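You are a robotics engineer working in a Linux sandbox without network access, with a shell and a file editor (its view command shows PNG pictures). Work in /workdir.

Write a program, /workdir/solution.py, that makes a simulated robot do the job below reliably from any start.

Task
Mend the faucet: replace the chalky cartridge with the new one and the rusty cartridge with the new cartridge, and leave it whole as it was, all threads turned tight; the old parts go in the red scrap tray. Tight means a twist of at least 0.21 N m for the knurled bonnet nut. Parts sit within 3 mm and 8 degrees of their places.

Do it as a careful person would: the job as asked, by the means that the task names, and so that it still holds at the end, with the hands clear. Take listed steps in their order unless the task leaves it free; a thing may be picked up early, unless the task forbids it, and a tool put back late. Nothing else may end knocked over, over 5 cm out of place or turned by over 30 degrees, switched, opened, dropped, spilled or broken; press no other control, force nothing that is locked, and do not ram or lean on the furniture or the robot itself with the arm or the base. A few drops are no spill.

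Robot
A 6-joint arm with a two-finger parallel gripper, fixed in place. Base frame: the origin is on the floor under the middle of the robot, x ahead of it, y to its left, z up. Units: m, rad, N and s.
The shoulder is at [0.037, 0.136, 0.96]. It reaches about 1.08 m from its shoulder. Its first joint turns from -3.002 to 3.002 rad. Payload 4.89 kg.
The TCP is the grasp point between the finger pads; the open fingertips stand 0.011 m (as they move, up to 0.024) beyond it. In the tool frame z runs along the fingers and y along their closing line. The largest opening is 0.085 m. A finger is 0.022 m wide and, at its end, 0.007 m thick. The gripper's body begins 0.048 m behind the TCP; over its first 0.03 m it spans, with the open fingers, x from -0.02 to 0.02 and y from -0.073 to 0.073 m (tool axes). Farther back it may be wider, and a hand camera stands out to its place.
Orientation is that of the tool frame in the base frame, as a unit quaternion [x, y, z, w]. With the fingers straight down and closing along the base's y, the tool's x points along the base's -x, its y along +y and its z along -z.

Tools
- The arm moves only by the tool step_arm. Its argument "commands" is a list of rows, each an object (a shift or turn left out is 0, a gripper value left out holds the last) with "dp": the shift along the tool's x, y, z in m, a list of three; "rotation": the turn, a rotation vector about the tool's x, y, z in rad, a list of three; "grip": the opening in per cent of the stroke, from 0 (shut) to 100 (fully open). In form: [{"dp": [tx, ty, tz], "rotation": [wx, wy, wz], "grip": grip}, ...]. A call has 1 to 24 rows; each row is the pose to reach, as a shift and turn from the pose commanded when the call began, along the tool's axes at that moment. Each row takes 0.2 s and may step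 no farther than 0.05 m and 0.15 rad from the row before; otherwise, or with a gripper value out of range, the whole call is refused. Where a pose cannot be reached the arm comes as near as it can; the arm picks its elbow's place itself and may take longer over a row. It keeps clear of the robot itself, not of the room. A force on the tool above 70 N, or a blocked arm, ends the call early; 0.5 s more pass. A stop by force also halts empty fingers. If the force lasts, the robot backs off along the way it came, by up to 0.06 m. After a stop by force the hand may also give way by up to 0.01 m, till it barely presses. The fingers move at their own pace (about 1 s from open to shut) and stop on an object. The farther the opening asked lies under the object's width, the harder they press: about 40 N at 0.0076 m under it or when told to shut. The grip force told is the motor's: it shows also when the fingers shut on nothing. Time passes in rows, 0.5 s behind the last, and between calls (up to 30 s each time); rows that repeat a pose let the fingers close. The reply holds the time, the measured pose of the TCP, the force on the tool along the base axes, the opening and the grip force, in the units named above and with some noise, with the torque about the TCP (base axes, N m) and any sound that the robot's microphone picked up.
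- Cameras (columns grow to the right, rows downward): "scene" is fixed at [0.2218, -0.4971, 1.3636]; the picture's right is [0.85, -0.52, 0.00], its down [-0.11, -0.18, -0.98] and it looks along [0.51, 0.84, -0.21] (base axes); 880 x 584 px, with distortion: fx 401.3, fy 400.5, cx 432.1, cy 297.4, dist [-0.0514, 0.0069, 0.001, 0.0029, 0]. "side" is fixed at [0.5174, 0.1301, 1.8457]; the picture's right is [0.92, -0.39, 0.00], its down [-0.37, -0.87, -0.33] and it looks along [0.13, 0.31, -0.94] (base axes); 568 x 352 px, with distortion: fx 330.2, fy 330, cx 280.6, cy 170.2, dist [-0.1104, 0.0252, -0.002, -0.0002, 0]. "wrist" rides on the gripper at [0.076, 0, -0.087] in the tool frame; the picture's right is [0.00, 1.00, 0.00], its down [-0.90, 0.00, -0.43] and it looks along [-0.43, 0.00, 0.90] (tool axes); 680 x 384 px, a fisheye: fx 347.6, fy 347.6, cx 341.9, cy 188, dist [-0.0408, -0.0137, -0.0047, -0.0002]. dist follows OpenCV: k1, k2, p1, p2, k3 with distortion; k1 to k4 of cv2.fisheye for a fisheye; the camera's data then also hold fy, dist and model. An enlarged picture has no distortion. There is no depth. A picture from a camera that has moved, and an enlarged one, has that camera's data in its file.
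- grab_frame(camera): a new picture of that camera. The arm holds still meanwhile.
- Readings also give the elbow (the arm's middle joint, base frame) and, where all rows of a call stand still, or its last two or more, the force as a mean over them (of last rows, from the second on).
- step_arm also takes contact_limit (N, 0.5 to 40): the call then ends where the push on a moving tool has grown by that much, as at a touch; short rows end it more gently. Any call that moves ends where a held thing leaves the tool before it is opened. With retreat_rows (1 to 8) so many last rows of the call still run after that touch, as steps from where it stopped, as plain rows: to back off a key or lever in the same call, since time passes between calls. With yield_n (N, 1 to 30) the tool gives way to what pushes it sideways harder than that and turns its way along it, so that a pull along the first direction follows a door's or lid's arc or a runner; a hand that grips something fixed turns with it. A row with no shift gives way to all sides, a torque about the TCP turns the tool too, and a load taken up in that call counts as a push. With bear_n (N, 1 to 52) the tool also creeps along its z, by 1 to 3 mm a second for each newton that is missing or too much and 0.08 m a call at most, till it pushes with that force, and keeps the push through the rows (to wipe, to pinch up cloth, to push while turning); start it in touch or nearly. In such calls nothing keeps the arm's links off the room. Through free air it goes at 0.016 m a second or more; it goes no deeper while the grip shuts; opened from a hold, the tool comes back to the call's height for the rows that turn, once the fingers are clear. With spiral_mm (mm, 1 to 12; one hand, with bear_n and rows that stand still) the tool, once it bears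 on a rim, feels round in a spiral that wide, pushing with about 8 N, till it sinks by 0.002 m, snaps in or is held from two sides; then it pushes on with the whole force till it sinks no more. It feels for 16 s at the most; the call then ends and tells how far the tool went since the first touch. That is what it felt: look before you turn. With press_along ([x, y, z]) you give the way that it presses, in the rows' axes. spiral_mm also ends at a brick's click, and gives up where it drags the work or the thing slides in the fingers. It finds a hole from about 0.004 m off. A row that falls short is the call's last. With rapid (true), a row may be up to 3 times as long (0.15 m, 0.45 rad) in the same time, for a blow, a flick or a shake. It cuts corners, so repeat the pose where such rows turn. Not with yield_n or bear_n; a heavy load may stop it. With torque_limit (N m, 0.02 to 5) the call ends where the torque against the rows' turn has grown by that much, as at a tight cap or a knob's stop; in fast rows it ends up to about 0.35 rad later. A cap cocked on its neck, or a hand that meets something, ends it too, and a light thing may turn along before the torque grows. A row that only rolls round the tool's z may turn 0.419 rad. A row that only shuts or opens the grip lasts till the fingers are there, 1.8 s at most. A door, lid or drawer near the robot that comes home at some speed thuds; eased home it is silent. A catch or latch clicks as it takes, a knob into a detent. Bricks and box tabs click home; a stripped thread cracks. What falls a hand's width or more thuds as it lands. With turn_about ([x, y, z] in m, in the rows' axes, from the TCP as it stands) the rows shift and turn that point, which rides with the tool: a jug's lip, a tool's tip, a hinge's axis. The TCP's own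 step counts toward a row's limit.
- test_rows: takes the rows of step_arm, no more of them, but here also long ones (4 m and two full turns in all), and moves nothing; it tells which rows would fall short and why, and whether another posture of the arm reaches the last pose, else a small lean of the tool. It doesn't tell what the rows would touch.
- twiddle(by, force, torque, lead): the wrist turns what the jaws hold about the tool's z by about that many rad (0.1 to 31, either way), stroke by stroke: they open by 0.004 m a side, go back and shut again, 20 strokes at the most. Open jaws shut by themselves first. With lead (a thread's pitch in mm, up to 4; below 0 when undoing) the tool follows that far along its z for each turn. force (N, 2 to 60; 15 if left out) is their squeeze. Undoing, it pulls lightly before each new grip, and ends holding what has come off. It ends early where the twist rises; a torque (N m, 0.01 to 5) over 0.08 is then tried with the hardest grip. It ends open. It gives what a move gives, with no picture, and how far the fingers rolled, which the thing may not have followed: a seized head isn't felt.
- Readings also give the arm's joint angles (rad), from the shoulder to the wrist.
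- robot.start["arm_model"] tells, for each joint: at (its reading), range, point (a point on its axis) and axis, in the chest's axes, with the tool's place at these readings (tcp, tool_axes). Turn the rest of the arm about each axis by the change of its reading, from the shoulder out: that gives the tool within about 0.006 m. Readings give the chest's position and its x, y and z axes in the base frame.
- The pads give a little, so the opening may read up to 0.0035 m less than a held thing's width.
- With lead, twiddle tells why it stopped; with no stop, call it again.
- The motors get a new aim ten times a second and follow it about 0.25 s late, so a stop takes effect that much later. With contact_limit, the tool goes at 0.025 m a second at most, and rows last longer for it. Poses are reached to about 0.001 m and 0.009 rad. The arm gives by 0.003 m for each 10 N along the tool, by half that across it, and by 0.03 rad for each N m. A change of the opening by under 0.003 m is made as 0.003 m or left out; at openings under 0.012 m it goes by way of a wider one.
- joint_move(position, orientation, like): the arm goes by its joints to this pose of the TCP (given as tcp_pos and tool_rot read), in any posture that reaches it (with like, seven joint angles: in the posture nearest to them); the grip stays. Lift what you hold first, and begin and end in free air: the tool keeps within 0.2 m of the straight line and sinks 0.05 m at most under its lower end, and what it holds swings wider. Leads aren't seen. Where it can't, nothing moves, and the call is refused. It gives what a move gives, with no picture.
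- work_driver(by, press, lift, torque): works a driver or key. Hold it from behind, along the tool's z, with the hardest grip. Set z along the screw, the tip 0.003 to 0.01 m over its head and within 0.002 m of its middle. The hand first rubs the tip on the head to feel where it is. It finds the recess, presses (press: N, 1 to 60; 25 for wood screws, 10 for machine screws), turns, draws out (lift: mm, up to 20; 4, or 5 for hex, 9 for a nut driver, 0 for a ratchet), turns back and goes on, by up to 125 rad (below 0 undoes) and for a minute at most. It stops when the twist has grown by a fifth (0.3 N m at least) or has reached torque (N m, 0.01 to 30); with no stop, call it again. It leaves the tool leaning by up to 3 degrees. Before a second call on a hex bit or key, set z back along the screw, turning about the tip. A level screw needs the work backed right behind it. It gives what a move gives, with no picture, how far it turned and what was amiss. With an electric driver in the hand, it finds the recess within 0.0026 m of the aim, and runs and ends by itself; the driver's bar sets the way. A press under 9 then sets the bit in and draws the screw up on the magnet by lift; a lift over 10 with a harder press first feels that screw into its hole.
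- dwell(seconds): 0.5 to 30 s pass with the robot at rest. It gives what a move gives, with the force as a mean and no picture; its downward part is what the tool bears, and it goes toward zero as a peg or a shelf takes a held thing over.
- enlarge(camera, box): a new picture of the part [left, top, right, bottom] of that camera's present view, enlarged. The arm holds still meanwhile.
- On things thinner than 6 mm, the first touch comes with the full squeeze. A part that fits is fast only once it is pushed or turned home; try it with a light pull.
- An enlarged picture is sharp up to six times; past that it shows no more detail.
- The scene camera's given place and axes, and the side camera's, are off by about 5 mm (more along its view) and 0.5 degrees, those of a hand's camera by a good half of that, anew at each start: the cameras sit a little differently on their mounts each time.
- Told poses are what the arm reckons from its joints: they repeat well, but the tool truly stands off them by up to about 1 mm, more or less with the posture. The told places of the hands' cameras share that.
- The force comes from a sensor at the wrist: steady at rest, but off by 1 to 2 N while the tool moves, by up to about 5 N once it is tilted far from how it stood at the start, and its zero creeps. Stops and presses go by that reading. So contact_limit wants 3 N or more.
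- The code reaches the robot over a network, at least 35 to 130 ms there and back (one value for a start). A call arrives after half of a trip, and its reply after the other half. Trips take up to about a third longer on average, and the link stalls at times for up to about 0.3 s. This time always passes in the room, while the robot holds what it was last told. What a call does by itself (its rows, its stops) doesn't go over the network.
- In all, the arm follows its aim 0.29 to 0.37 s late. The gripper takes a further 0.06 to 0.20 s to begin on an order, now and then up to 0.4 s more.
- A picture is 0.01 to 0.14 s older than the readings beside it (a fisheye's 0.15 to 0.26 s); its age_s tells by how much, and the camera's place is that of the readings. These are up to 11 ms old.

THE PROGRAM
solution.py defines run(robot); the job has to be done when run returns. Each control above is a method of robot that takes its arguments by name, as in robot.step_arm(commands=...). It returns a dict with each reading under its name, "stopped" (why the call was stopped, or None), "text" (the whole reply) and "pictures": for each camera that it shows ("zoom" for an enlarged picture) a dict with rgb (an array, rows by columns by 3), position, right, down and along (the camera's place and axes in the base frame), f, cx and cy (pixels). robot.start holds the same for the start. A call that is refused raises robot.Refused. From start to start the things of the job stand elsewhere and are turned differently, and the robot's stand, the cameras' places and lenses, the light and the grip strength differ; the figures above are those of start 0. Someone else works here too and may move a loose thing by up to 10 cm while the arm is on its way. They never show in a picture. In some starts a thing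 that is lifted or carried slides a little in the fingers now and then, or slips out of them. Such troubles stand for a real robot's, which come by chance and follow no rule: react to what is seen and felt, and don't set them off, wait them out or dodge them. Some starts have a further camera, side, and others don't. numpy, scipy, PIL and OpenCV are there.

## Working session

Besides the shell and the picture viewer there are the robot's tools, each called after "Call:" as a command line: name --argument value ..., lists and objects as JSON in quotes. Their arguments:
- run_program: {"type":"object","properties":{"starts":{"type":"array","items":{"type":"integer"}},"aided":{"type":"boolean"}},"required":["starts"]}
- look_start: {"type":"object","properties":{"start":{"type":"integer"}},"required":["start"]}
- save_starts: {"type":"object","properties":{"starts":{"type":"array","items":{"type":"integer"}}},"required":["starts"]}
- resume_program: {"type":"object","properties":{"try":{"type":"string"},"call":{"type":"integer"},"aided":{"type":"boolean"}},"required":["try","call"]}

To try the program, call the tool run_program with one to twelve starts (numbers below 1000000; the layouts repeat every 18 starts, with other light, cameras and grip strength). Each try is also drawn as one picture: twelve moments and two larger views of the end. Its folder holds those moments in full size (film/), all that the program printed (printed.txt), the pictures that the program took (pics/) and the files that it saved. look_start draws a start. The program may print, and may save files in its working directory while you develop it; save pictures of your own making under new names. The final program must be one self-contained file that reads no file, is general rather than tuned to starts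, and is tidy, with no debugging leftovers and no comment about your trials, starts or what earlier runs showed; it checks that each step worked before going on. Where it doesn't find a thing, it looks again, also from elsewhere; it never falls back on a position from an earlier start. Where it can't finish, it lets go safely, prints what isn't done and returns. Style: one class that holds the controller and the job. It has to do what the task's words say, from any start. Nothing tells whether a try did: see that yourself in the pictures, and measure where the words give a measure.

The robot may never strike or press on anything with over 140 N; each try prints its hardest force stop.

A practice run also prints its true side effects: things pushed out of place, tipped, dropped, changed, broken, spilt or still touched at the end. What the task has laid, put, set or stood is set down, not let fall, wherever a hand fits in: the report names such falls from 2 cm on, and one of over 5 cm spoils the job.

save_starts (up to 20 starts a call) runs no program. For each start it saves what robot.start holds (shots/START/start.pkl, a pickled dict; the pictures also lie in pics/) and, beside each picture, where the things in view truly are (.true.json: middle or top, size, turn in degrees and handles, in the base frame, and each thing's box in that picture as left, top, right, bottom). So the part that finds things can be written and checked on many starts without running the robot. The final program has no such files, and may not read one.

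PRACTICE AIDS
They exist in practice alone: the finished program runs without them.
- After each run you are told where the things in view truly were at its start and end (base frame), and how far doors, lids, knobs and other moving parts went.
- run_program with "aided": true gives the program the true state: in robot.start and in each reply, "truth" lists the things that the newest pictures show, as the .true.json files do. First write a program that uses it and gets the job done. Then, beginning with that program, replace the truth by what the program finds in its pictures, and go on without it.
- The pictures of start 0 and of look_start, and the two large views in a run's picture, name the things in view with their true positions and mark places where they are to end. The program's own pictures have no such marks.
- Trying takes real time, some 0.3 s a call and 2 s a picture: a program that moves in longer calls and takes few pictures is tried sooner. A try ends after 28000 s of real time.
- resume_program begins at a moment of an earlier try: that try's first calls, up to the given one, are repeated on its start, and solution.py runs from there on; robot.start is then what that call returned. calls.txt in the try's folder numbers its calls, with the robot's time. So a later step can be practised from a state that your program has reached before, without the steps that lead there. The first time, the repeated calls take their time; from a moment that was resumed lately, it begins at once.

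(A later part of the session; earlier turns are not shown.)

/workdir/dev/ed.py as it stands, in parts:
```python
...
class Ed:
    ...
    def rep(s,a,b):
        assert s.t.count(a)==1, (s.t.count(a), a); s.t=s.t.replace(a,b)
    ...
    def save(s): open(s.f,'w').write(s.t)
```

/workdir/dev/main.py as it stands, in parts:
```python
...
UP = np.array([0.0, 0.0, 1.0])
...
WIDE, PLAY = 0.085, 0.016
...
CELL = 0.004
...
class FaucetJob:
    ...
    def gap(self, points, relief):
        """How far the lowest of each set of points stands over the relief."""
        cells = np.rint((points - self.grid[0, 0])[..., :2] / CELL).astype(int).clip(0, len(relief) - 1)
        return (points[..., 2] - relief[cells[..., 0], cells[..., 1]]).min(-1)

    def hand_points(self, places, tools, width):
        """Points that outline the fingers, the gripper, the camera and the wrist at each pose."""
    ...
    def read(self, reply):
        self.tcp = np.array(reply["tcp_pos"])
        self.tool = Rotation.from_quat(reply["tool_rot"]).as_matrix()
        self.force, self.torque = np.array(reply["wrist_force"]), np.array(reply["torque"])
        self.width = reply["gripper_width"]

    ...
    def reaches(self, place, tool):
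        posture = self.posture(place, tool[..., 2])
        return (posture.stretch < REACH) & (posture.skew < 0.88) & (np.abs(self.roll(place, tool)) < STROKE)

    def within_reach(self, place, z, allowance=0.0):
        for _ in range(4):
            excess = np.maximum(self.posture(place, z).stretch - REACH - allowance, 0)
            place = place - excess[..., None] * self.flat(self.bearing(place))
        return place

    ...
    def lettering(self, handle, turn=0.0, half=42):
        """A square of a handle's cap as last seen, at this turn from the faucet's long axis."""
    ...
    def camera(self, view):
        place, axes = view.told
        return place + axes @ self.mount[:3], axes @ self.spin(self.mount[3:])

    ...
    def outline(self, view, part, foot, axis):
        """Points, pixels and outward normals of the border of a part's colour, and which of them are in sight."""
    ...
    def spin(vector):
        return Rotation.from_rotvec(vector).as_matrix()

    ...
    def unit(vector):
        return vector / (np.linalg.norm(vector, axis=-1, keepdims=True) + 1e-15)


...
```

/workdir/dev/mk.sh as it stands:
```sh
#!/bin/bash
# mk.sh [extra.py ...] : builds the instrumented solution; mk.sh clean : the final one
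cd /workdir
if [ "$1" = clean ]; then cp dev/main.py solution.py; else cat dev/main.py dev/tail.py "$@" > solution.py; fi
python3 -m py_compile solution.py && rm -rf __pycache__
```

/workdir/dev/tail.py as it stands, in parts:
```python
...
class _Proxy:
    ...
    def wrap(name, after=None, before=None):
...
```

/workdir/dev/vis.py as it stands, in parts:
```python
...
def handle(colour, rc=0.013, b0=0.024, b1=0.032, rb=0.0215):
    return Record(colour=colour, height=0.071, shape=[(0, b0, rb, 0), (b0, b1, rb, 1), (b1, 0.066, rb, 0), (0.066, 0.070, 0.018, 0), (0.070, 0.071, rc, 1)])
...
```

```bash
cd /workdir/dev; sed -n 860,1419p main.py
```

```text
        posture = self.posture(place, tool[..., 2])
        return (posture.stretch < REACH) & (posture.skew < 0.88) & (np.abs(self.roll(place, tool)) < STROKE)

    def within_reach(self, place, z, allowance=0.0):
        for _ in range(4):
            excess = np.maximum(self.posture(place, z).stretch - REACH - allowance, 0)
            place = place - excess[..., None] * self.flat(self.bearing(place))
        return place

    @staticmethod
    def tip_reach(width):
        return 0.024 - 0.013 * (max(width, 0.0) / WIDE) ** 2.7

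    # ------------------------------------------------------------------ finding things

    def find_handles(self):
        """Look round from on high for the faucet's two handles, and measure them."""
        hot = self.make_part(HANDLE, "hot handle", "red", 0.12)
        cold = self.make_part(HANDLE, "cold handle", "blue", 0.12)
        start = self.lens.tcp
        self.move(self.within_reach(np.append(self.aim[0][:2], start[2]), self.aim[1][:, 2]), self.aim[1])
        for swing in (0.0, -0.5, 0.5, -1.0, 1.0):
            heading = self.bearing(start) + swing
            self.move(0.65 * self.flat(heading) + (start[2] + 0.08) * UP, self.facing(heading, -0.25))
            if self.spot_hot_handle(hot) and self.spot_cold_handle(hot, cold):
                self.calibrate(hot, cold)
                return hot, cold
        raise RuntimeError("no faucet in view")

    def spot_hot_handle(self, hot):
        """Look for a red-capped handle, at any height, from where the hand is."""
        view = self.shoot()
        self.balance(view.rgb.reshape(-1, 3))
        eye = self.camera(view)[0]
        levels = eye[2] - 0.3 * 1.12 ** np.arange(7)
        spots = [self.meet(eye, ray, eye[2] - 0.4) for ray in self.blobs(hot, view) if ray[2] < -0.65]
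        return any(self.adopt(hot, self.recognise(hot, spot, levels, [UP])) for spot in spots[:4])

    def spot_cold_handle(self, hot, cold):
        """Make sure of the hot handle from above, and look for its fellow."""
        tool = self.facing(self.bearing(hot.foot), -0.25)
        self.move(self.within_reach(np.append(hot.foot[:2], self.top(hot) + 0.2), tool[:, 2]), tool)
        view = self.shoot()
        eye = self.camera(view)[0]
        if not self.adopt(hot, self.recognise(hot, self.middle(hot), hot.foot[2] + np.array([-0.05, 0, 0.05]), [UP])):
            return False
        spots = [self.meet(eye, ray, self.top(hot)) for ray in self.blobs(cold, view)]
        return any(self.adopt(cold, self.recognise(cold, spot, [hot.foot[2]], [UP]))
                   for spot in spots if abs(self.span(spot - hot.foot) - VALVE_SPACING) < 0.03)

    def calibrate(self, hot, cold):
        """Measure the handles from all round, and with that how the camera sits on the hand."""
        self.grip(WIDE)
        self.mount = np.zeros(6)
        poses = {cold.name: [(0.0, 0.0, 0.11), (-2.2, 0.0, 0.08)],
                 hot.name: [(-2.3, 0.0, 0.08), (-0.8, 0.0, 0.17), (0.8, 0.0, 0.08), (2.3, 0.0, 0.08),
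                            (0.0, -0.4, 0.1), (0.0, 0.4, 0.1)]}
        views = {}
        for handle in (cold, hot):
            views[handle.name] = []
            for turn, lean, distance in poses[handle.name]:
                tool = self.facing(self.bearing(handle.foot) + turn, lean)
                place = handle.foot + handle.height * UP - distance * tool[:, 2]
                self.move(self.within_reach(place, tool[:, 2]), tool)
                views[handle.name].append(self.shoot(handle.foot + 0.05 * UP, 0.045))
                if len(views[handle.name]) == 1:
                    handle.foot = self.fit(handle, views[handle.name], handle.foot, UP, reach=0.012).foot
        for handle in (hot, cold):
            fit = self.fit(handle, views[handle.name], handle.foot, UP, reach=0.012, calibrate=handle is hot)
            if not self.adopt(handle, [fit]):
                raise RuntimeError(f"the {handle.name} is not where it was seen")
        if abs(self.span(hot.foot - cold.foot) - VALVE_SPACING) > 0.003:
            raise RuntimeError("the handles do not belong together")

    def locate(self, part, fitting=False):
        """Find a part, last from just before its grasp, and tell that grasp."""
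        sightings = 0
        for _ in range(6):
            if part.lost:
                self.search(part)
            part.lost = True
            grasp = self.plan_grasp(part, fitting)
            part.lost = False
            there = np.linalg.norm(grasp.place - HOVER * grasp.tool[:, 2] - self.tcp) < 0.012
            if sightings > 1 or sightings and there and np.trace(grasp.tool.T @ self.tool) > 2.9:
                return grasp
            self.hover(part, grasp)
            part.lost = not self.track(part)
            sightings = 0 if part.lost else sightings + 1
        raise RuntimeError(f"cannot make out the {part.name}")

    def hover(self, part, grasp):
        """Go to just before a grasp, with the fingers out of the camera's way if there is room."""
        place = grasp.place - HOVER * grasp.tool[:, 2]
        roomy = self.crowding(place[None], grasp.tool[None], WIDE, self.relief(part))[0] == 0
        self.grip(WIDE if roomy else grasp.width + PLAY)
        self.travel(place, grasp.tool)

    def track(self, part):
        """Correct a part's pose from a near view, if it can on the same ground; tell whether it is there."""
        views = [self.shoot(self.middle(part), 0.5 * part.height + 0.02)]
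        fits = [self.fit(part, views, part.foot + rise * UP, part.axis, tilt=tilt, reach=0.006)
                for rise, tilt in ((0.0, self.tilts(part.axis)), (0.01, SPACE))]
        for fit, doubt in zip(fits, (0.2, 0.25)):
            fit.merit *= 1 - doubt
        return self.adopt(part, fits + [self.fit(part, views, part.foot, part.axis, PLANE, UP[None], reach=0.006)])

    @staticmethod
    def adopt(part, fits):
        """Give a part the pose of the best of these fits, if that is good enough."""
        best = max((fit for fit in fits if fit.quality > GOOD_FIT), key=lambda fit: fit.merit, default=None)
        if best is None:
            return False
        part.foot, part.axis, part.view, part.lost = best.foot, best.axis, best.views[0], False
        return True

    def sight(self, point, radius):
        """Two near views of a point, from either side."""
        views = []
        relief = self.relief(wary=True)
        for turn in (-1.1, 1.1):
            tool = self.facing(self.bearing(point) + turn, 0.15)
            places = self.within_reach(point - np.arange(0.09, 0.3, 0.02)[:, None] * tool[:, 2], tool[:, 2])
            tools = self.swing(tool[:, 2], self.unit(self.unit(point - places) + tool[:, 2])) @ tool
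            near = np.argmax((self.gap(self.hand_points(places, tools, WIDE), relief) > 0.015) & self.reaches(places, tools))
            self.grip(WIDE)
            self.travel(places[near], tools[near])
            views.append(self.shoot(point, radius))
        return views

    def sight_valve(self, valve, part):
        """Centre a valve on itself or on its cartridge; tell whether that was seen, and at its right height."""
        views = self.sight(valve.foot + 0.7 * part.height * UP, 0.035)
        fit = self.fit(part, views, valve.foot, UP, shift=PLANE if part is valve else SPACE)
        if fit.quality < 0.4 or abs(fit.foot[2] - self.seat) > 0.004:
            return False
        self.centre(valve, fit)
        valve.sighted = True
        return True

    def centre(self, valve, reference):
        """Put a valve, with all that is on it, on the axis of something just measured."""
        for part in [part for part in self.parts if self.rides(part, valve)]:
            part.foot = np.append(reference.foot[:2], part.foot[2])

    def search(self, part):
        """Look for a part from above, first where it was last, then all over the work place."""
        middle, along, back = self.frame()
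        places = [self.middle(part) - 0.05 * back] + [
            middle + right * along + behind * back
            for behind in (-0.08, 0.12, -0.25) for right in (-0.25, 0.05, 0.35)]
        others = [other for other in self.parts if other is not part and other.shape is part.shape]
        for place in places:
            sightings = [self.recognise(part, spot, [level], self.resting_axes(part))
                         for spot, level in self.spots(part, self.overview(place))[:7]]
            sightings = [fits for fits in sightings if fits and all(
                np.linalg.norm(fits[0].middle - self.middle(other)) > 0.018 for other in others)]
            for fits in sorted(sightings, key=lambda fits: -fits[0].quality):
                if self.confirm(part, fits):
                    return
        raise RuntimeError(f"cannot find the {part.name}")

    def spots(self, part, view):
        """Places of a part's colour, each with the level of the ground there, the nearest to the part first."""
        eye = self.camera(view)[0]
        spots = []
        for ray in self.blobs(part, view):
            level = self.seat + (DECK if self.over_deck(self.meet(eye, ray, self.seat + 0.01)) else TABLE)
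            spot = self.meet(eye, ray, level + 0.02)
            if ray[2] < -0.5 and self.span(spot - self.shoulder) < 1.1:
                spots.append((spot, level))
        return sorted(spots, key=lambda entry: self.span(entry[0] - self.middle(part)))

    def confirm(self, part, fits):
        """Look at a find from near; the views together settle its height and which end is which."""
        views = self.sight(fits[0].middle, 0.5 * part.height + 0.025)
        return self.adopt(part, [self.fit(part, views + fit.views, fit.foot, fit.axis, tilt=self.tilts(fit.axis),
                                          reach=0.008) for fit in fits])

    def recognise(self, part, spot, levels, axes):
        """Try these resting poses on an enlarged view of a spot; tell the likely fits, the best first."""
        view = self.shoot(spot, 0.06)
        eye = self.camera(view)[0]
        shrink = 5
        mask = np.clip(self.tone(view, part.colour)[::shrink, ::shrink] / part.strength - 0.5, 0, 1)
        rays = self.rays(view, shrink * np.dstack(np.indices(mask.shape)[::-1]).astype(float))
        sight = self.unit(spot - eye)
        off_sight = np.linalg.norm(self.unit(rays) - sight, axis=-1) * np.linalg.norm(spot - eye)
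        guesses = []
        for level in levels:
            for axis in axes:
                height = level - self.lowest(part, axis) + axis[2] * part.height / 2
                anchor = self.meet(eye, rays[len(mask) // 2, mask.shape[1] // 2], height) - axis * part.height / 2
                body = self.trace(part, anchor, axis, eye, rays.reshape(-1, 3))[0].reshape(mask.shape) == PAINT
                rim = ndimage.binary_dilation(body, iterations=4) & ~body
                kernel = body / max(body.sum(), 1) - rim / max(rim.sum(), 1)
                scores = np.where(off_sight < 0.04, cv2.filter2D(mask.astype(float), -1, kernel), -1)
                best = np.unravel_index(scores.argmax(), scores.shape)
                guesses.append((scores[best], self.meet(eye, rays[best], height) - axis * part.height / 2, axis))
        guesses.sort(key=lambda guess: -guess[0])
        fits = [self.fit(part, [view], foot, axis, tilt=self.tilts(axis))
                for score, foot, axis in guesses[:6] if score > 0.3]
        return sorted([fit for fit in fits if fit.quality > 0.8 * GOOD_FIT], key=lambda fit: -fit.quality)

    def blobs(self, part, view):
        """Rays to the small patches of a part's colour, the most distinct first."""
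        mask = (self.tone(view, part.colour) > part.strength).astype(np.float32)
        scores = cv2.GaussianBlur(mask, (0, 0), 5) - 1.5 * cv2.GaussianBlur(mask, (0, 0), 22)
        rows, columns = np.nonzero((scores == ndimage.maximum_filter(scores, 25)) & (scores > 0.22))
        order = np.argsort(-scores[rows, columns])
        return self.unit(self.rays(view, np.column_stack([columns, rows])[order].astype(float)))

    def overview(self, place):
        """A wide view from high over a place; it also adds to the map of the bare table."""
        tool = self.facing(self.bearing(place), -0.2)
        self.travel(self.within_reach(np.append(place[:2], self.seat + 0.25), tool[:, 2]), tool)
        if self.held is None:
            self.grip(WIDE)
        view = self.shoot()
        light = np.log(cv2.GaussianBlur(view.rgb.astype(np.float32), (0, 0), 1.5) + 25)
        slope = np.hypot(*np.gradient(light, axis=(0, 1))).max(-1)
        plain = (slope < 0.012) & (np.ptp(light - np.log(self.cast), axis=-1) < 0.15)
        self.smooth |= self.to_grid(view, ndimage.binary_erosion(plain, iterations=2), self.seat + TABLE)
        return view

    def map_table(self, valve=None):
        """Map the bare table anew round a valve, or round the whole faucet."""
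        middle, along, back = self.frame()
        self.smooth[:] = False
        for right in (-0.2, 0.1):
            view = self.overview(middle + right * along)
        pixels = np.rint(self.project(view, self.grid[self.bare()] + TABLE * UP)).astype(int)
        pixels = pixels[((pixels >= 0) & (pixels < view.rgb.shape[1::-1])).all(1)]
        self.balance(view.rgb[pixels[:, 1], pixels[:, 0]])
        if valve is not None:
            valve.mapped = True

    def bare(self):
        """The smooth cells that hang together with the table just behind the faucet."""
        middle, along, back = self.frame()
        right, behind = (self.grid - middle) @ along, (self.grid - middle) @ back
        labels, _ = ndimage.label(ndimage.binary_opening(self.smooth & ~self.over_deck(self.grid)))
        votes = np.bincount(labels[(np.abs(right) < 0.2) & (np.abs(behind - 0.15) < 0.05)], minlength=2)
        return labels == 1 + votes[1:].argmax()

    def to_grid(self, view, mask, level):
        """Lay a picture's mask on the grid at this level; what the hand hides is left out."""
        points = np.dstack([self.grid[..., :2], np.full(self.grid.shape[:2], level)]).reshape(-1, 3)
        shown = self.sample(mask.astype(np.float32), self.project(view, points)) > 0.5
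        shown[shown] = ~self.behind_fingers(view, points[shown])
        if self.held is not None:
            eye = self.camera(view)[0]
            shown[shown] = self.trace(self.held, self.held.foot, self.held.axis, eye, points[shown] - eye)[0] == HOLE
        return shown.reshape(self.grid.shape[:2])

    def lettering(self, handle, turn=0.0, half=42):
        """A square of a handle's cap as last seen, at this turn from the faucet's long axis."""
        _, along, _ = self.frame()
        axes = np.array([along, np.cross(UP, along)]) @ (self.swing(UP, handle.axis) @ self.spin(turn * UP)).T
        ticks = 0.0002 * np.arange(-half, half + 1)
        square = handle.foot + handle.height * handle.axis + np.dstack(np.meshgrid(ticks, ticks)) @ axes
        tones = np.nan_to_num(self.sample(self.tone(handle.view, handle.colour), self.project(handle.view, square)))
< truncated lines 263-276 >
        as_at_start = self.lens.tcp + self.lens.tool @ ((point - self.tcp) @ self.tool)
        size = np.array(self.lens.rgb.shape[1::-1])
        distance = np.linalg.norm(as_at_start - self.lens.told[0])
        half = int(np.clip(self.lens.focal[0] * radius / distance, 57, size[1] / 2))
        centre = np.clip(self.project(self.lens, as_at_start), half, size - half).astype(int)
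        box = [*(centre - half).tolist(), *(centre + half).tolist()]
        return self.make_view(self.robot.enlarge(camera="wrist", box=box)["pictures"]["zoom"])

    def make_view(self, picture):
        axes = np.column_stack([picture["right"], picture["down"], picture["along"]])
        return Record(rgb=picture["rgb"], told=(np.array(picture["position"]), Rotation.from_matrix(axes).as_matrix()),
                      focal=np.array([picture["f"], picture.get("fy", picture["f"])]),
                      centre=np.array([picture["cx"], picture["cy"]]),
                      bend=[*picture["dist"][::-1], 1] if picture.get("model") == "fisheye" else None,
                      tcp=self.tcp, tool=self.tool, width=self.width, tones={})

    def camera(self, view):
        place, axes = view.told
        return place + axes @ self.mount[:3], axes @ self.spin(self.mount[3:])

    def project(self, view, points):
        place, axes = self.camera(view)
        local = (points - place) @ axes
        if view.bend is None:
            return local[..., :2] / np.maximum(local[..., 2:], 1e-6) * view.focal + view.centre
        off = np.linalg.norm(local[..., :2], axis=-1, keepdims=True) + 1e-12
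        angle = np.arctan2(off, local[..., 2:])
        bent = np.where(angle < 1.1, angle * np.polyval(view.bend, angle ** 2), 10.0)
        return local[..., :2] / off * bent * view.focal + view.centre

    def rays(self, view, pixels):
        plane = (pixels - view.centre) / view.focal
        if view.bend is not None:
            angle = bent = np.linalg.norm(plane, axis=-1, keepdims=True) + 1e-12
            for _ in range(6):
                angle = np.minimum(bent / np.polyval(view.bend, angle ** 2), 1.3)
            plane = plane / bent * np.tan(angle)
        return np.concatenate([plane, np.ones_like(plane[..., :1])], axis=-1) @ self.camera(view)[1].T

    def balance(self, colours):
        """Take the camera's colour cast from pixels that are mostly grey."""
        colours = colours[(colours.max(1) < 250) & (colours.min(1) > 50)].astype(float)
        if len(colours) > 100:
            self.cast = np.median(colours / colours.mean(1, keepdims=True), axis=0)

    def tone(self, view, colour):
        """How red, blue or brassy each pixel is, whatever the light."""
        if colour not in view.tones:
            rgb = cv2.GaussianBlur((view.rgb / self.cast).astype(np.float32), (0, 0), 0.8 if view.bend else 1.5)
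            r, g, b = np.moveaxis(rgb, 2, 0)
            grey = (r + g + b) / 3
            tones = {"red": np.minimum(r - g, r - b) - 0.5 * np.abs(g - b),
                     "blue": np.minimum(b - r, 2 * (b - g)),
                     "brass": np.minimum(r - b, 2 * (g - b))}
            view.tones[colour] = tones[colour] / (grey + 0.25 * np.percentile(grey, 85))
        return view.tones[colour]

    @staticmethod
    def sample(image, pixels):
        return ndimage.map_coordinates(image, [pixels[..., 1], pixels[..., 0]], order=1, cval=np.nan)

    @staticmethod
    def trace(part, foot, axis, eye, rays):
        """The surface that each ray meets first (HOLE for none), and at what multiple of the ray."""
        low, high, radius, surface = np.array(part.shape).T
        height, climb = (eye - foot) @ axis, (rays @ axis)[:, None] + 1e-12
        start, across = eye - foot - height * axis, rays - climb * axis
        a, b = (across ** 2).sum(1)[:, None] + 1e-18, (across @ start)[:, None]
        square = b * b - a * (start @ start - radius ** 2)
        root = np.sqrt(np.maximum(square, 0))
        ends = (low - height) / climb, (high - height) / climb
        enter = np.maximum((-b - root) / a, np.minimum(*ends))
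        leave = np.minimum((-b + root) / a, np.maximum(*ends))
        enter[(square < 0) | (enter > leave)] = np.inf
        solid = enter.copy()
        for hole in 2 * np.flatnonzero(surface == HOLE).tolist():
            inside = (solid > enter[:, [hole]] - 1e-9) & (solid < leave[:, [hole]])
            solid = np.where(inside, leave[:, [hole]], solid)
        solid[(solid > leave - 1e-9) | (surface == HOLE)] = np.inf
        depth = solid.min(1)
        return np.where(np.isfinite(depth), surface[solid.argmin(1)], HOLE), depth

    @staticmethod
    def behind_box(eye, points, corners):
        ends = (np.array(corners)[:, None] - eye) / (points - eye + 1e-12)
        return ends.min(0).max(1) < np.minimum(ends.max(0).min(1), 1.0)

    def behind_fingers(self, view, points):
        eye, points = ((places - view.tcp) @ view.tool for places in (self.camera(view)[0], points))
        inner, tip = view.width / 2 - 0.0007, self.tip_reach(view.width) + 0.002
        boxes = np.array([[[-0.0125, inner, -0.02], [0.0125, inner + 0.016, tip]],
                          [[-0.021, inner, -0.08], [0.021, inner + 0.04, tip - 0.04]]])
        return np.any([self.behind_box(eye, points, box * [1, side, 1]) for box in boxes for side in (1, -1)], axis=0)

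    def behind_deck(self, view, points):
        middle, along, back = self.frame()
        eye, points = ((places - middle) @ np.column_stack([along, back, UP]) for places in (self.camera(view)[0], points))
        half = np.array(DECK_HALF_SIZE)
        return self.behind_box(eye, points, [[*-half, TABLE], [*half, DECK - 0.01]])

    def outline(self, view, part, foot, axis):
        """Points, pixels and outward normals of the border of a part's colour, and which of them are in sight."""
        eye = self.camera(view)[0]
        toward = eye - foot - (eye - foot) @ axis * axis + 1e-9
        near = self.unit(toward)
        side = np.cross(axis, near)
        points, tangents = [], []
        for low, high, radius, _ in part.shape:
            angles = np.linspace(0, 2 * np.pi, int(radius * 6000), endpoint=False)[:, None]
            for height in (low, high) if high - low > 3e-4 else (high,):
                points.append(foot + height * axis + radius * (np.cos(angles) * near + np.sin(angles) * side))
                tangents.append(np.cos(angles) * side - np.sin(angles) * near)
            graze = min(radius / np.linalg.norm(toward), 1.0)
            heights = np.arange(low + 0.0007, high, 0.001)[:, None]
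            for sign in (1, -1):
                points.append(foot + heights * axis + radius * (graze * near + sign * np.sqrt(1 - graze ** 2) * side))
                tangents.append(axis + 0 * heights)
        points, tangents = np.vstack(points), np.vstack(tangents)
        pixels = self.project(view, points)
        normals = self.unit((self.project(view, points + 1e-4 * tangents) - pixels)[:, ::-1] * [1, -1])
        ahead, behind = (self.trace(part, foot, axis, eye, self.rays(view, pixels + sign * normals))[0] == PAINT
                         for sign in (0.4, -0.4))
        normals[ahead] *= -1
        points, pixels, normals = (values[ahead != behind] for values in (points, pixels, normals))
        seen = ~self.behind_fingers(view, points)
        if self.valves:
            seen &= ~self.behind_deck(view, points)
        for other in self.parts:
            if not (other is part or other.lost) and self.span(other.foot - foot) < 0.06:
                seen &= self.trace(other, other.foot, other.axis, eye, points - eye)[1] > 0.999
        return points, pixels, normals, seen

    def edges(self, view, part, foot, axis, reach):
        """Outline points in sight, the way across the edge, how far off it lies, its weight; and their full count."""
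        points, pixels, normals, seen = self.outline(view, part, foot, axis)
        slopes = np.column_stack([((self.project(view, points + nudge) - pixels) * normals).sum(1)
                                  for nudge in 1e-5 * SPACE]) / 1e-5
        scales = np.linalg.norm(slopes, axis=1, keepdims=True)
        steps = np.linspace(-reach, reach, 41)
        spread = np.maximum(1.0, reach / 12 * scales)
        inner, outer = (self.sample(self.tone(view, part.colour),
                                    pixels[:, None] + (steps * scales + sign * spread)[..., None] * normals[:, None])
                        for sign in (-1, 1))
        seen &= np.isfinite(inner + outer).all(1)
        drops = (inner - outer)[seen]
        best = np.clip((drops * (1 - 0.6 * (steps / reach) ** 2)).argmax(1), 1, 39)
        before, peak, after = (drops[np.arange(len(drops)), best + k] for k in (-1, 0, 1))
        finer = np.clip((before - after) / np.minimum(2 * (before - 2 * peak + after), -1e-9), -1, 1)
        weights = np.clip(peak / min(0.08, 0.5 * part.strength) - 0.15, 0, 1)
        return points[seen], (slopes / scales)[seen], steps[best] + finer * reach / 20, weights, len(seen)

    def fit(self, part, views, foot, axis, shift=SPACE, tilt=FIXED, reach=0.005, calibrate=False):
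        """Draw a part's outline onto the colour edges.

        The quality is the share of the outline that then lies on an edge; the merit also grows with its length.
        """
        for reach in np.geomspace(reach, 0.0008, 7):
            middle = foot + axis * part.height / 2
            rows, offsets, weights, count = [], [], [], 0
            for view in views:
                points, across, offset, weight, length = self.edges(view, part, foot, axis, reach)
                count += length
                row = [across @ shift.T, 25 * np.cross(points - middle, across) @ tilt.T]
                if calibrate:
                    eye, axes = self.camera(view)
                    row += [-across @ axes, -2 * np.cross(points - eye, across) @ axes]
                rows.append(np.hstack(row))
                offsets.append(offset)
                weights.append(weight)
            rows, offsets, weights = np.vstack(rows), np.concatenate(offsets), np.concatenate(weights)
            if len(rows) < 25:
                return Record(foot=foot, axis=axis, middle=middle, views=views, quality=0.0, merit=0.0)
            step = np.zeros(rows.shape[1])
            for spread in reach * np.array([1.0, 0.5, 0.3, 0.2]):
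                weighted = rows.T * weights / (1 + ((offsets - rows @ step) / spread) ** 2) ** 2
                step = np.linalg.solve(weighted @ rows + 0.02 * np.eye(len(step)), weighted @ offsets)
            moves, turns, mount = np.split(step, [len(shift), len(shift) + len(tilt)])
            axis = self.spin(25 * turns @ tilt) @ axis
            foot = middle + moves @ shift - axis * part.height / 2
            if calibrate:
                self.mount = self.mount + mount * [1, 1, 1, 2, 2, 2]
        hits = np.sum(weights * (np.abs(offsets - rows @ step) < 0.0004))
        return Record(foot=foot, axis=axis, middle=middle, views=views,
                      quality=hits / max(len(rows), 0.5 * count), merit=hits - 0.3 * len(rows))

    # ------------------------------------------------------------------ geometry

    @staticmethod
    def make_part(kind, name, colour, strength, foot=None):
        return Record(**kind, name=name, colour=colour, strength=strength, foot=foot, axis=UP,
                      lost=False, tried=[], twist=0.0)

    def frame(self):
        """The faucet's middle at the height of the seat, the way from hot to cold, and the way to its back."""
        hot, cold = (valve.foot for valve in self.valves)
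        middle, along = (hot + cold) / 2, self.unit((cold - hot) * [1, 1, 0])
        back = np.cross(UP, along)
        return middle, along, back * np.sign(back @ (middle - self.shoulder))

    def over_deck(self, points):
        middle, along, back = self.frame()
        return (np.abs((points - middle) @ np.column_stack([along, back])) < DECK_HALF_SIZE).all(-1)

    @staticmethod
    def tilts(axis):
        """About which axes a part may be found turned: one that stands on an end stands straight."""
        return FIXED if abs(axis[2]) > 0.999 else SPACE

    def lay(self, part, point, axis, level):
        """Take a part to rest at this level with its middle over a point."""
        part.axis = axis
        part.foot = np.append((point - axis * part.height / 2)[:2], self.seat + level - self.lowest(part, axis))

    def rides(self, part, valve):
        return part.axis[2] > 0.94 and self.span(self.middle(part) - valve.foot) < 0.007

    @staticmethod
    def upright(part):
        return part.axis[2] > 0.9

    @staticmethod
    def middle(part):
        return part.foot + part.axis * part.height / 2

    def top(self, part):
        return part.foot[2] - self.lowest(part, -part.axis)

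    @staticmethod
    def lowest(part, axis):
        """The height of a part's lowest point over its foot."""
        return min(min(low * axis[2], high * axis[2]) - radius * np.hypot(*axis[:2])
                   for low, high, radius, _ in part.shape)

    def resting_axes(self, part):
        return [UP, -UP] + [self.resting_axis(part, self.flat(k * np.pi / 12)) for k in range(24)]

    def resting_axis(self, part, axis):
        """The nearest axis with which a part rests on level ground."""
        if abs(axis[2]) > 0.7:
            return np.sign(axis[2]) * UP
        return self.unit(self.unit(axis * [1, 1, 0]) + part.lying * UP)

    def bearing(self, place):
        return np.arctan2((place - self.shoulder)[..., 1], (place - self.shoulder)[..., 0])

    @staticmethod
    def facing(heading, lean=0.0):
        """The tool pointing down, its camera looking toward the heading and its fingers leaning that way."""
        return Rotation.from_euler("ZY", [heading, -lean]).as_matrix() @ np.diag([-1.0, 1.0, -1.0])

    @classmethod
    def swing(cls, start, end):
        """The least rotation from one direction to another."""
        normal = np.cross(start, end)
        return cls.spin(cls.unit(normal) * np.arctan2(np.linalg.norm(normal, axis=-1), (start * end).sum(-1))[..., None])

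    @classmethod
    def square(cls, direction, axis):
        """The direction nearest to the given one that is square to an axis."""
        return cls.unit(direction - (direction @ axis)[..., None] * axis)

    @staticmethod
    def spin(vector):
        return Rotation.from_rotvec(vector).as_matrix()

    @staticmethod
    def meet(eye, ray, level):
        return eye + ray * (level - eye[2]) / min(ray[2], -1e-6)

    @staticmethod
    def flat(angle):
        return np.stack([np.cos(angle), np.sin(angle), np.zeros_like(angle)], -1)

    @staticmethod
    def span(vector):
        return np.linalg.norm(vector[..., :2], axis=-1)

    @staticmethod
    def unit(vector):
        return vector / (np.linalg.norm(vector, axis=-1, keepdims=True) + 1e-15)


def run(robot):
    FaucetJob(robot).run()
```

```bash
cd /workdir/dev; cat tail.py inj.py p.py off.py ed.py lv.py pv.py
```

```text
# ===== development instrumentation =====
import pickle as _pk, functools as _ft, time as _tm
np.set_printoptions(precision=4, suppress=True, linewidth=220)
class _Proxy:
    def __init__(s, robot, out):
        s._r = robot; s.start = robot.start; s.Refused = robot.Refused; s.log = []; s.out = out; s.n = 0; s.t = 0; s.truth = {}; s.seen = {}; s.tcp = np.zeros(3); s.limit = globals().get('LIMIT', 10**9)
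    def __getattr__(s, name):
        f = getattr(s._r, name)
        def call(**kw):
            s.n += 1
            if s.n > s.limit: raise KeyboardInterrupt
            try: o = f(**kw)
            except s.Refused as e:
                s.log.append((name, kw, str(e))); s.out(f'  [{s.n}] REFUSED {e}'); raise
            r = dict(o)
            if r.get('pictures'): r['pictures'] = {k: {a: b for a, b in v.items() if a != 'rgb'} for k, v in r['pictures'].items()}
            s.log.append((name, kw, r)); s.t = o.get('time_s', s.t)
            if 'truth' in o:
                new = {}
                for x in o['truth']:
                    if 'centre' in x and 'tilt' in x and 'ball' not in x['name'] and any(k in x['name'] for k in ('cartridge', 'handle', 'bonnet', 'demonstration', 'tray')): new.setdefault(x['name'], []).append(x)
                for nm, xs in new.items():
                    for x in xs:
                        old = s.seen.setdefault(nm, []); c = np.array(x['centre'])
                        near = [k for k in old if np.linalg.norm(np.array(k['centre']) - c) < 0.0025 and abs(k['tilt'] - x['tilt']) < 4]
                        if not near:
                            far = np.linalg.norm(c - s.tcp) > 0.075
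                            if old and far: s.out(f"TRUTH {nm} {x['centre']} yaw {x['yaw']} tilt {x['tilt']}")
                            old.append(x); del old[:-(2 if nm in ('new cartridge', 'knurled bonnet nut') else 1) * (1 if far else 50)]
                s.truth = o['truth']
            s.tcp = np.array(o.get('tcp_pos', s.tcp))
            if name == 'step_arm':
                opt = {k: v for k, v in kw.items() if k != 'commands'}; c = kw['commands']
                s.out(f"  [{s.n}] t{s.t:.0f} {len(c)}r {'g%.0f' % c[0]['grip'] if 'grip' in c[0] else ''}{opt or ''} p{o['tcp_pos']} q6 {o['joint angles'][-1]} F{o['wrist_force']} Tz{o['torque'][2]} w{o['gripper_width']} {(o['stopped'] or '')[:110]} {o.get('heard') or ''}")
            else: s.out(f"  [{s.n}] {name} {kw.get('box', '')}")
            return o
        return call
def _instrument(job, px, out):
    def terr(part, foot=None, axis=None):
        foot = part.foot if foot is None else foot; axis = part.axis if axis is None else axis
        m = foot + axis * part.height / 2; key = part.name.split()[-1]
        c = [np.array(t['centre']) - m for t in px.truth if key in t['name'] and 'centre' in t and 'union' not in t['name'] and 'holder' not in t['name']]
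        return f'err{(-min(c, key=np.linalg.norm) * 1e3).round(1)}' if c else ''
    def wrap(name, after=None, before=None):
        f = getattr(job, name)
        @_ft.wraps(f)
        def g(*a, **k):
            if before: out(f'{name} {before(*a, **k)}')
            r = f(*a, **k)
            if after: out(f'{name}: {after(r, *a, **k)}')
            return r
        setattr(job, name, g)
    for n in ('take_off_handle', 'take_off_nut', 'scrap_cartridge', 'fit_cartridge', 'fit_nut', 'fit_handle', 'tighten', 'unscrew', 'press_home'):
        wrap(n, before=lambda v: f'== {v.name} call {px.n}')
    for n in ('search', 'turn_up', 'pick'): wrap(n, before=lambda p, *a, **k: f'{p.name} {p.foot} {p.axis}')
    wrap('fit', after=lambda r, p, v, *a, **k: f'[{px.n}] {p.name} q{r.quality:.2f} {r.foot} {r.axis} {terr(p, r.foot, r.axis)}')
    wrap('calibrate', after=lambda r, h, c: f'mount {job.mount * 1e3} cast {job.cast}')
    wrap('measure_hold', after=lambda r: f'{job.held.name} hold {job.held.hold[0] * 1e3} {job.held.hold[1]}')
    wrap('plan_placing', after=lambda r, *a, **k: f'{r[0]} {r[1]} z{r[2][:, 2]} x{r[2][:, 0]}')
    wrap('cap_turn', after=lambda r, *a: f'{np.degrees(r)}')
    wrap('centre', before=lambda v, r: f'{v.name} moves {(r.foot - v.foot)[:2] * 1e3}')
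def run(robot):
    lines = []; px = _Proxy(robot, lines.append); job = FaucetJob(px); _instrument(job, px, lines.append)
    import builtins
    last = []
    def say(*a):
        if last[-1:] != [a]: builtins.print(f'[{px.n}]', *[str(x).replace('Trying again to ', '') for x in a])
        last.append(a); lines.append('PRINT ' + ' '.join(map(str, a)))
    globals()['print'] = say
    try:
        if 'scenario' in globals(): scenario(job, px)
        else: job.run()
    except KeyboardInterrupt: say('call limit')
    except Exception:
        import traceback; say(traceback.format_exc()[-900:])
    finally:
        open('log.txt', 'w').write('\n'.join(lines))
        st = dict(robot.start); st['pictures'] = {'wrist': st['pictures']['wrist']}
        _pk.dump((st, px.log), open('replies.pkl', 'wb'))
LIMIT=2200
import random as _rd
def scenario(job, px):
    """drops things on purpose while they are carried, to practise the recovery"""
    rnd = _rd.Random(int(abs(px.start['tcp_pos'][0]) * 1e4) + globals().get('SEED', 0)); send = job.send; count = {}
    def lossy(poses, **o):
        p = job.held
        if p is not None and not o and len(poses) > 6 and job.span(poses[-1][0] - job.aim[0]) > 0.04 and count.get(p.name, 0) < MAXD and rnd.random() < PROB.get(p.name.split()[-2 if 'cartridge' in p.name else -1], 0):
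            count[p.name] = count.get(p.name, 0) + 1
            k = rnd.randrange(1, min(len(poses) - 3, 22)); start, axes = job.aim
            rows = [{"dp": ((a - start) @ axes).tolist(), "rotation": Rotation.from_matrix(axes.T @ b).as_rotvec().tolist()} for a, b in poses[:k + 2]]
            for r in rows[k:]: r['grip'] = min(100, (p.width + 0.012) / 0.085 * 100)
            job.read(px.step_arm(commands=rows)); job.aim = poses[k + 1]
            px.dwell(seconds=1.0); job.grip(0.0); print('INJECTED drop', p.name, poses[k][0].round(3))
            job.aim = job.tcp, job.tool
            return 'the held thing left the tool'
        return send(poses, **o)
    job.send = lossy
    job.run()
PROB=dict(handle=.4,nut=.4,new=.35,chalky=.5,rusty=.5); MAXD=1; SEED=0
"""offline helpers"""
import sys,pickle,glob,numpy as np,importlib
sys.path.insert(0,'/workdir/dev')
from PIL import Image
import main as M
from pv import picmap
np.set_printoptions(precision=4,suppress=True,linewidth=200)
class R:
    class Refused(Exception): pass
class Run:
    def __init__(s,name):
        s.d=sorted(glob.glob(f'/workdir/runs/{name}*'))[-1]
        s.pics,s.log,s.start=picmap(s.d); r=R(); r.start=s.start; s.job=M.FaucetJob(r)
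        import re
        for l in open(s.d+'/log.txt'):
            m=re.match(r'calibrate: mount \[(.*?)\] cast \[(.*?)\]',l)
            if m: s.job.mount=np.array(m[1].split(),float)/1e3; s.job.cast=np.array(m[2].split(),float)
    def view(s,n):
        k=n-1
        while s.log[k][0]!='step_arm' and k>0: k-=1
        s.job.read(s.log[k][2])
        p=dict(list(s.log[n-1][2]['pictures'].values())[0]); p['rgb']=np.array(Image.open(s.pics[n]).convert('RGB'))
        return s.job.make_view(p)
    def truth(s,n): return s.log[n-1][2].get('truth',[])
import cv2
def overlay(j,v,part,foot,axis,name,size=None):
    im=np.ascontiguousarray(np.clip(v.rgb*(170/np.percentile(v.rgb,80)),0,255).astype(np.uint8)).copy()
    _,px,_=j.outline(v,part,foot,axis,True)
    for p in px: cv2.circle(im,(int(round(p[0])),int(round(p[1]))),1,(0,255,0),-1)
    Image.fromarray(im).save(name); return name
import re
class Ed:
    def __init__(s, f='/workdir/dev/main.py'): s.f=f; s.t=open(f).read()
    def rep(s,a,b):
        assert s.t.count(a)==1, (s.t.count(a), a); s.t=s.t.replace(a,b)
    def method(s,name,body):
        m=re.search(r'(    @\w+\n)?    def %s\(.*?(?=\n    (def |@|# ---)|\n\ndef )'%name,s.t,re.S); assert m,name
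        s.t=s.t[:m.start()]+(body.strip('\n')+'\n' if body.strip() else '')+s.t[m.end()+(0 if body.strip() else 1):]
    def save(s): open(s.f,'w').write(s.t)
#!/usr/bin/env python3
# lv.py run [from_call [to_call]] [-b brief]
import sys,re,glob
a=[x for x in sys.argv[1:] if not x.startswith('-')]; fl=[x for x in sys.argv[1:] if x.startswith('-')]
d=sorted(glob.glob(f'/workdir/runs/{a[0]}*'))[-1] if not a[0].startswith('/') else a[0]
lo=int(a[1]) if len(a)>1 else 0; hi=int(a[2]) if len(a)>2 else 10**9
n=0
for l in open(d+'/log.txt'):
    l=l.rstrip()
    m=re.match(r'  \[(\d+)\]',l)
    if m: n=int(m.group(1))
    if not lo<=n<=hi: continue
    if m and ('enlarge' in l or 'grab_frame' in l): continue
    if '-b' in fl and m and not re.search(r'stopped|pop|snap|thud|click|crack|REFUSED',l): continue
    if '-s' in fl and (m or l.startswith('fit:')) and not re.search(r'thud|crack|REFUSED|70 N|left|blocked',l): continue
    l=l.replace("{'contact_limit': ","cl").replace('the force on the tool changed by as much as','contact').replace(', ',' ').replace('[0. 0. 1.]','UP')
    l=re.sub(r' +',' ',l)
    print(l[:200])
#!/usr/bin/env python3
# pv.py run cols width call... : montage of the pictures of my call numbers
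import sys,glob,pickle,os
sys.path.insert(0,'/workdir/dev')
def picmap(d):
    st,log=pickle.load(open(d+'/replies.pkl','rb'))
    ns=[i+1 for i,(n,kw,r) in enumerate(log) if n in('grab_frame','enlarge') and isinstance(r,dict)]
    fs=sorted((f for f in glob.glob(d+'/pics/*.png') if not os.path.basename(f).startswith('000')),key=lambda f:int(os.path.basename(f).split('_')[0]))
    return dict(zip(ns,fs[len(fs)-len(ns):])),log,st
if __name__=='__main__':
    from mont import mont
    d=sorted(glob.glob(f'/workdir/runs/{sys.argv[1]}*'))[-1]
    m,_,_=picmap(d)
    mont('/workdir/pics/m.png',[m[int(c)] for c in sys.argv[4:]],int(sys.argv[2]),int(sys.argv[3]))
```

```bash
cd /workdir/dev; sed -n 1112,1140p main.py; awk 'length>120{print FILENAME": "FNR": "length}' main.py; python3 -m pyflakes main.py 2>&1 | head
```

```text
            shown[shown] = self.trace(self.held, self.held.foot, self.held.axis, eye, points[shown] - eye)[0] == HOLE
        return shown.reshape(self.grid.shape[:2])

    def lettering(self, handle, turn=0.0, half=42):
        """A square of a handle's cap as last seen, at this turn from the faucet's long axis."""
        _, along, _ = self.frame()
        axes = np.array([along, np.cross(UP, along)]) @ (self.swing(UP, handle.axis) @ self.spin(turn * UP)).T
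        ticks = 0.0002 * np.arange(-half, half + 1)
        square = handle.foot + handle.height * handle.axis + np.dstack(np.meshgrid(ticks, ticks)) @ axes
        tones = np.nan_to_num(self.sample(self.tone(handle.view, handle.colour), self.project(handle.view, square)))
        return (tones - ndimage.gaussian_filter(tones, 8)).astype(np.float32)

    def cap_turn(self, handle):
        """By how much a handle is turned from the way it first stood on the faucet, if its word can be read."""
        match, turn = max((cv2.matchTemplate(self.lettering(handle, turn, 50), handle.word, cv2.TM_CCOEFF_NORMED).max(), turn)
                          for turn in np.radians(np.arange(-180, 180, 2)))
        return turn if match > 0.6 else 0.0

    # ------------------------------------------------------------------ pictures and fitting

    def shoot(self, point=None, radius=None):
        """A picture of the hand camera: all of it, or enlarged round a point."""
        if point is None:
            return self.make_view(self.robot.grab_frame(camera="wrist")["pictures"]["wrist"])
        as_at_start = self.lens.tcp + self.lens.tool @ ((point - self.tcp) @ self.tool)
        size = np.array(self.lens.rgb.shape[1::-1])
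        distance = np.linalg.norm(as_at_start - self.lens.told[0])
        half = int(np.clip(self.lens.focal[0] * radius / distance, 57, size[1] / 2))
        centre = np.clip(self.project(self.lens, as_at_start), half, size - half).astype(int)
main.py: 571: 124
main.py: 577: 123
main.py: 652: 121
main.py: 783: 123
main.py: 984: 125
main.py: 1126: 126
main.py: 1232: 123
main.py: 1390: 121
python3.13: No module named pyflakes
```

```bash
cd /workdir/dev; python3 - <<'E'
from ed import Ed
e=Ed()
e.rep("""                costs += 0.5 * (np.abs(y @ tried.tool[:, 1]) > 0.9) * (z @ tried.tool[:, 2] > 0.95) * (tried.width == width)
""","""                alike = (np.abs(y @ tried.tool[:, 1]) > 0.9) & (z @ tried.tool[:, 2] > 0.95)
                costs += 0.5 * alike * (tried.width == width)
""")
e.rep("""            best = costs.argmin()
            grasps.append(Record(place=places[best], tool=tools[best], width=width, useful=useful[best], cost=costs[best]))
""","""            k = costs.argmin()
            grasps.append(Record(place=places[k], tool=tools[k], width=width, useful=useful[k], cost=costs[k]))
""")
e.rep("""        room = sum(CELL * ndimage.distance_transform_edt(np.abs(relief - self.seat - level) < 0.001) for level in levels)
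""","""        grounds = (np.abs(relief - self.seat - level) < 0.001 for level in levels)
        room = CELL * sum(map(ndimage.distance_transform_edt, grounds))
""")
e.rep("""            stops.insert(1, (self.within_reach(np.append((middle + 0.12 * back)[:2], halfway[2]), leaning[:, 2]), leaning))
""","""            behind = np.append((middle + 0.12 * back)[:2], halfway[2])
            stops.insert(1, (self.within_reach(behind, leaning[:, 2]), leaning))
""")
e.rep("""            near = np.argmax((self.gap(self.hand_points(places, tools, WIDE), relief) > 0.015) & self.reaches(places, tools))
""","""            clear = self.gap(self.hand_points(places, tools, WIDE), relief) > 0.015
            near = np.argmax(clear & self.reaches(places, tools))
""")
e.rep("""        match, turn = max((cv2.matchTemplate(self.lettering(handle, turn, 50), handle.word, cv2.TM_CCOEFF_NORMED).max(), turn)
                          for turn in np.radians(np.arange(-180, 180, 2)))
        return turn if match > 0.6 else 0.0
""","""        turns = np.radians(np.arange(-180, 180, 2))
        matches = [cv2.matchTemplate(self.lettering(handle, turn, 50), handle.word, cv2.TM_CCOEFF_NORMED).max()
                   for turn in turns]
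        return turns[np.argmax(matches)] if max(matches) > 0.6 else 0.0
""")
e.rep("""        eye, points = ((places - middle) @ np.column_stack([along, back, UP]) for places in (self.camera(view)[0], points))
""","""        axes = np.column_stack([along, back, UP])
        eye, points = ((places - middle) @ axes for places in (self.camera(view)[0], points))
""")
e.rep("""        return cls.spin(cls.unit(normal) * np.arctan2(np.linalg.norm(normal, axis=-1), (start * end).sum(-1))[..., None])
""","""        angle = np.arctan2(np.linalg.norm(normal, axis=-1), (start * end).sum(-1))
        return cls.spin(cls.unit(normal) * angle[..., None])
""")
e.save()
E
sed -i "s/'search', 'turn_up', 'pick'/'search', 'fetch', 'pick', 'locate'/" tail.py
python3 - <<'E'
t=open('/workdir/dev/tail.py').read()
t=t.replace("    wrap('cap_turn'","    wrap('plan_grasp', after=lambda r, p, *a, **k: f'{p.name} {r.place} z{r.tool[:, 2]} y{r.tool[:, 1]} w{r.width} useful {r.useful} cost {r.cost:.2f}')\n    wrap('cap_turn'")
t=t.replace("q{r.quality:.2f} ","q{r.quality:.2f} m{r.merit:.0f} ")
open('/workdir/dev/tail.py','w').write(t)
t=open('/workdir/dev/inj.py').read().replace('p.width','job.width'); open('/workdir/dev/inj.py','w').write(t)
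t=open('/workdir/dev/off.py').read().replace("_,px,_=j.outline(v,part,foot,axis,True)","_,px,_,seen=j.outline(v,part,foot,axis); px=px[seen]"); open('/workdir/dev/off.py','w').write(t)
E
./mk.sh; ls ../runs | tail -3
```

```text
019_start109
019_start110
019_start111
```

Call:
run_program --starts '[101,104,110]' --aided true

```text
start 101: the program ran to its end; ended at 1193 s after 609 calls; force stops 0; side effects: none; picture: runs/020_start101/film.png
truly, at the start (base frame, m): demonstration faucet middle [0.332, 0.592, 0.849], turned -37.0 degrees; new cartridge middle [0.119, 0.856, 0.804], turned 75.0 degrees; new cartridge middle [0.221, 0.8, 0.804], turned -10.0 degrees; hot handle middle [0.25, 0.652, 0.86], turned -37.0 degrees; cold handle middle [0.414, 0.531, 0.86], turned -37.0 degrees; scrap top [0.556, 0.393, 0.764], turned -23.0 degrees
truly, at the end (base frame, m): demonstration faucet middle [0.332, 0.591, 0.849], turned -37.0 degrees; new cartridge middle [0.414, 0.53, 0.856], turned 15.0 degrees; new cartridge middle [0.251, 0.652, 0.856], turned 19.0 degrees; hot handle middle [0.25, 0.652, 0.86], turned -36.0 degrees; cold handle middle [0.414, 0.53, 0.86], turned -38.0 degrees; chalky cartridge middle [0.532, 0.388, 0.796], turned -67.0 degrees; rusty cartridge middle [0.588, 0.356, 0.796], turned -51.0 degrees; scrap top [0.556, 0.393, 0.764], turned -23.0 degrees
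truly, parts that move: desk sign back leaf turns from -20 (shut) to 0 (open) degrees: 0 at the start, 0 to 0 on the way, 0 at the end; kit box left side turns from 90 (shut) to 0 (open) degrees: -0 at the start, -0 to -0 on the way, -0 at the end; white ball valve handle turns from 90 (shut) to 0 (open) degrees: 0 at the start, 0 to 0 on the way, 0 at the end
[609] The faucet is mended.

start 104: the program ran to its end; ended at 1197 s after 616 calls; force stops 0; side effects: none; picture: runs/020_start104/film.png
truly, at the start (base frame, m): demonstration faucet middle [0.74, -0.202, 0.849], turned -93.0 degrees; new cartridge middle [0.679, 0.09, 0.804], turned -156.0 degrees; new cartridge middle [0.741, 0.06, 0.804], turned 125.0 degrees; hot handle middle [0.746, -0.101, 0.86], turned -93.0 degrees; cold handle middle [0.735, -0.304, 0.86], turned -93.0 degrees; scrap top [0.731, -0.493, 0.764], turned -85.0 degrees; red scrap tray middle [0.731, -0.493, 0.772], turned -85.0 degrees
truly, at the end (base frame, m): demonstration faucet middle [0.739, -0.203, 0.849], turned -93.0 degrees; new cartridge middle [0.734, -0.305, 0.856], turned 174.0 degrees; new cartridge middle [0.744, -0.101, 0.856], turned 96.0 degrees; hot handle middle [0.744, -0.101, 0.86], turned -93.0 degrees; cold handle middle [0.734, -0.305, 0.86], turned -92.0 degrees; chalky cartridge middle [0.721, -0.471, 0.796], turned -124.0 degrees; rusty cartridge middle [0.72, -0.535, 0.796], turned -108.0 degrees; scrap top [0.731, -0.493, 0.764], turned -85.0 degrees
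truly, parts that move: desk sign back leaf turns from -20 (shut) to 0 (open) degrees: 0 at the start, 0 to 0 on the way, 0 at the end
[616] The faucet is mended.

start 110: the program ran to its end; ended at 1416 s after 739 calls; force stops 0; side effects: none; picture: runs/020_start110/film.png
truly, at the start (base frame, m): demonstration faucet middle [0.334, 0.673, 0.849], turned -42.0 degrees; new cartridge middle [0.055, 0.888, 0.772], turned -21.0 degrees; new cartridge middle [0.152, 0.913, 0.804], turned 80.0 degrees; hot handle middle [0.258, 0.741, 0.86], turned -42.0 degrees; cold handle middle [0.409, 0.604, 0.86], turned -42.0 degrees; scrap top [0.529, 0.464, 0.764], turned -48.0 degrees
truly, at the end (base frame, m): demonstration faucet middle [0.333, 0.672, 0.849], turned -42.0 degrees; new cartridge middle [0.409, 0.603, 0.856], turned 5.0 degrees; new cartridge middle [0.258, 0.741, 0.856], turned 110.0 degrees; hot handle middle [0.258, 0.741, 0.86], turned -44.0 degrees; cold handle middle [0.409, 0.604, 0.86], turned -42.0 degrees; chalky cartridge middle [0.518, 0.46, 0.796], turned -72.0 degrees; rusty cartridge middle [0.545, 0.412, 0.796], turned -57.0 degrees; scrap top [0.529, 0.464, 0.764], turned -48.0 degrees
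truly, parts that move: desk sign back leaf turns from -20 (shut) to 0 (open) degrees: 0 at the start, -4.2 to 0 on the way, -4.2 at the end; kit box left lid wing turns from 90 (shut) to 0 (open) degrees: 0 at the start, 0 to 0 on the way, 0 at the end; kit box left back ear turns from 90 (shut) to 0 (open) degrees: -0 at the start, -0 to -0 on the way, -0 at the end; kit box left side turns from 90 (shut) to 0 (open) degrees: -0 at the start, -0 to -0 on the way, -0 at the end; kit box left front ear turns from 90 (shut) to 0 (open) degrees: -0 at the start, -0 to -0 on the way, -0 at the end
[618] put on the cold handle: the cold handle slipped out
[672] put on the cold handle: the arm was stopped (stopped in row 4: the held thing left the tool; the commanded pose is now the measured one)
[673] While backing off: the cold handle slipped out
[739] The faucet is mended.
```

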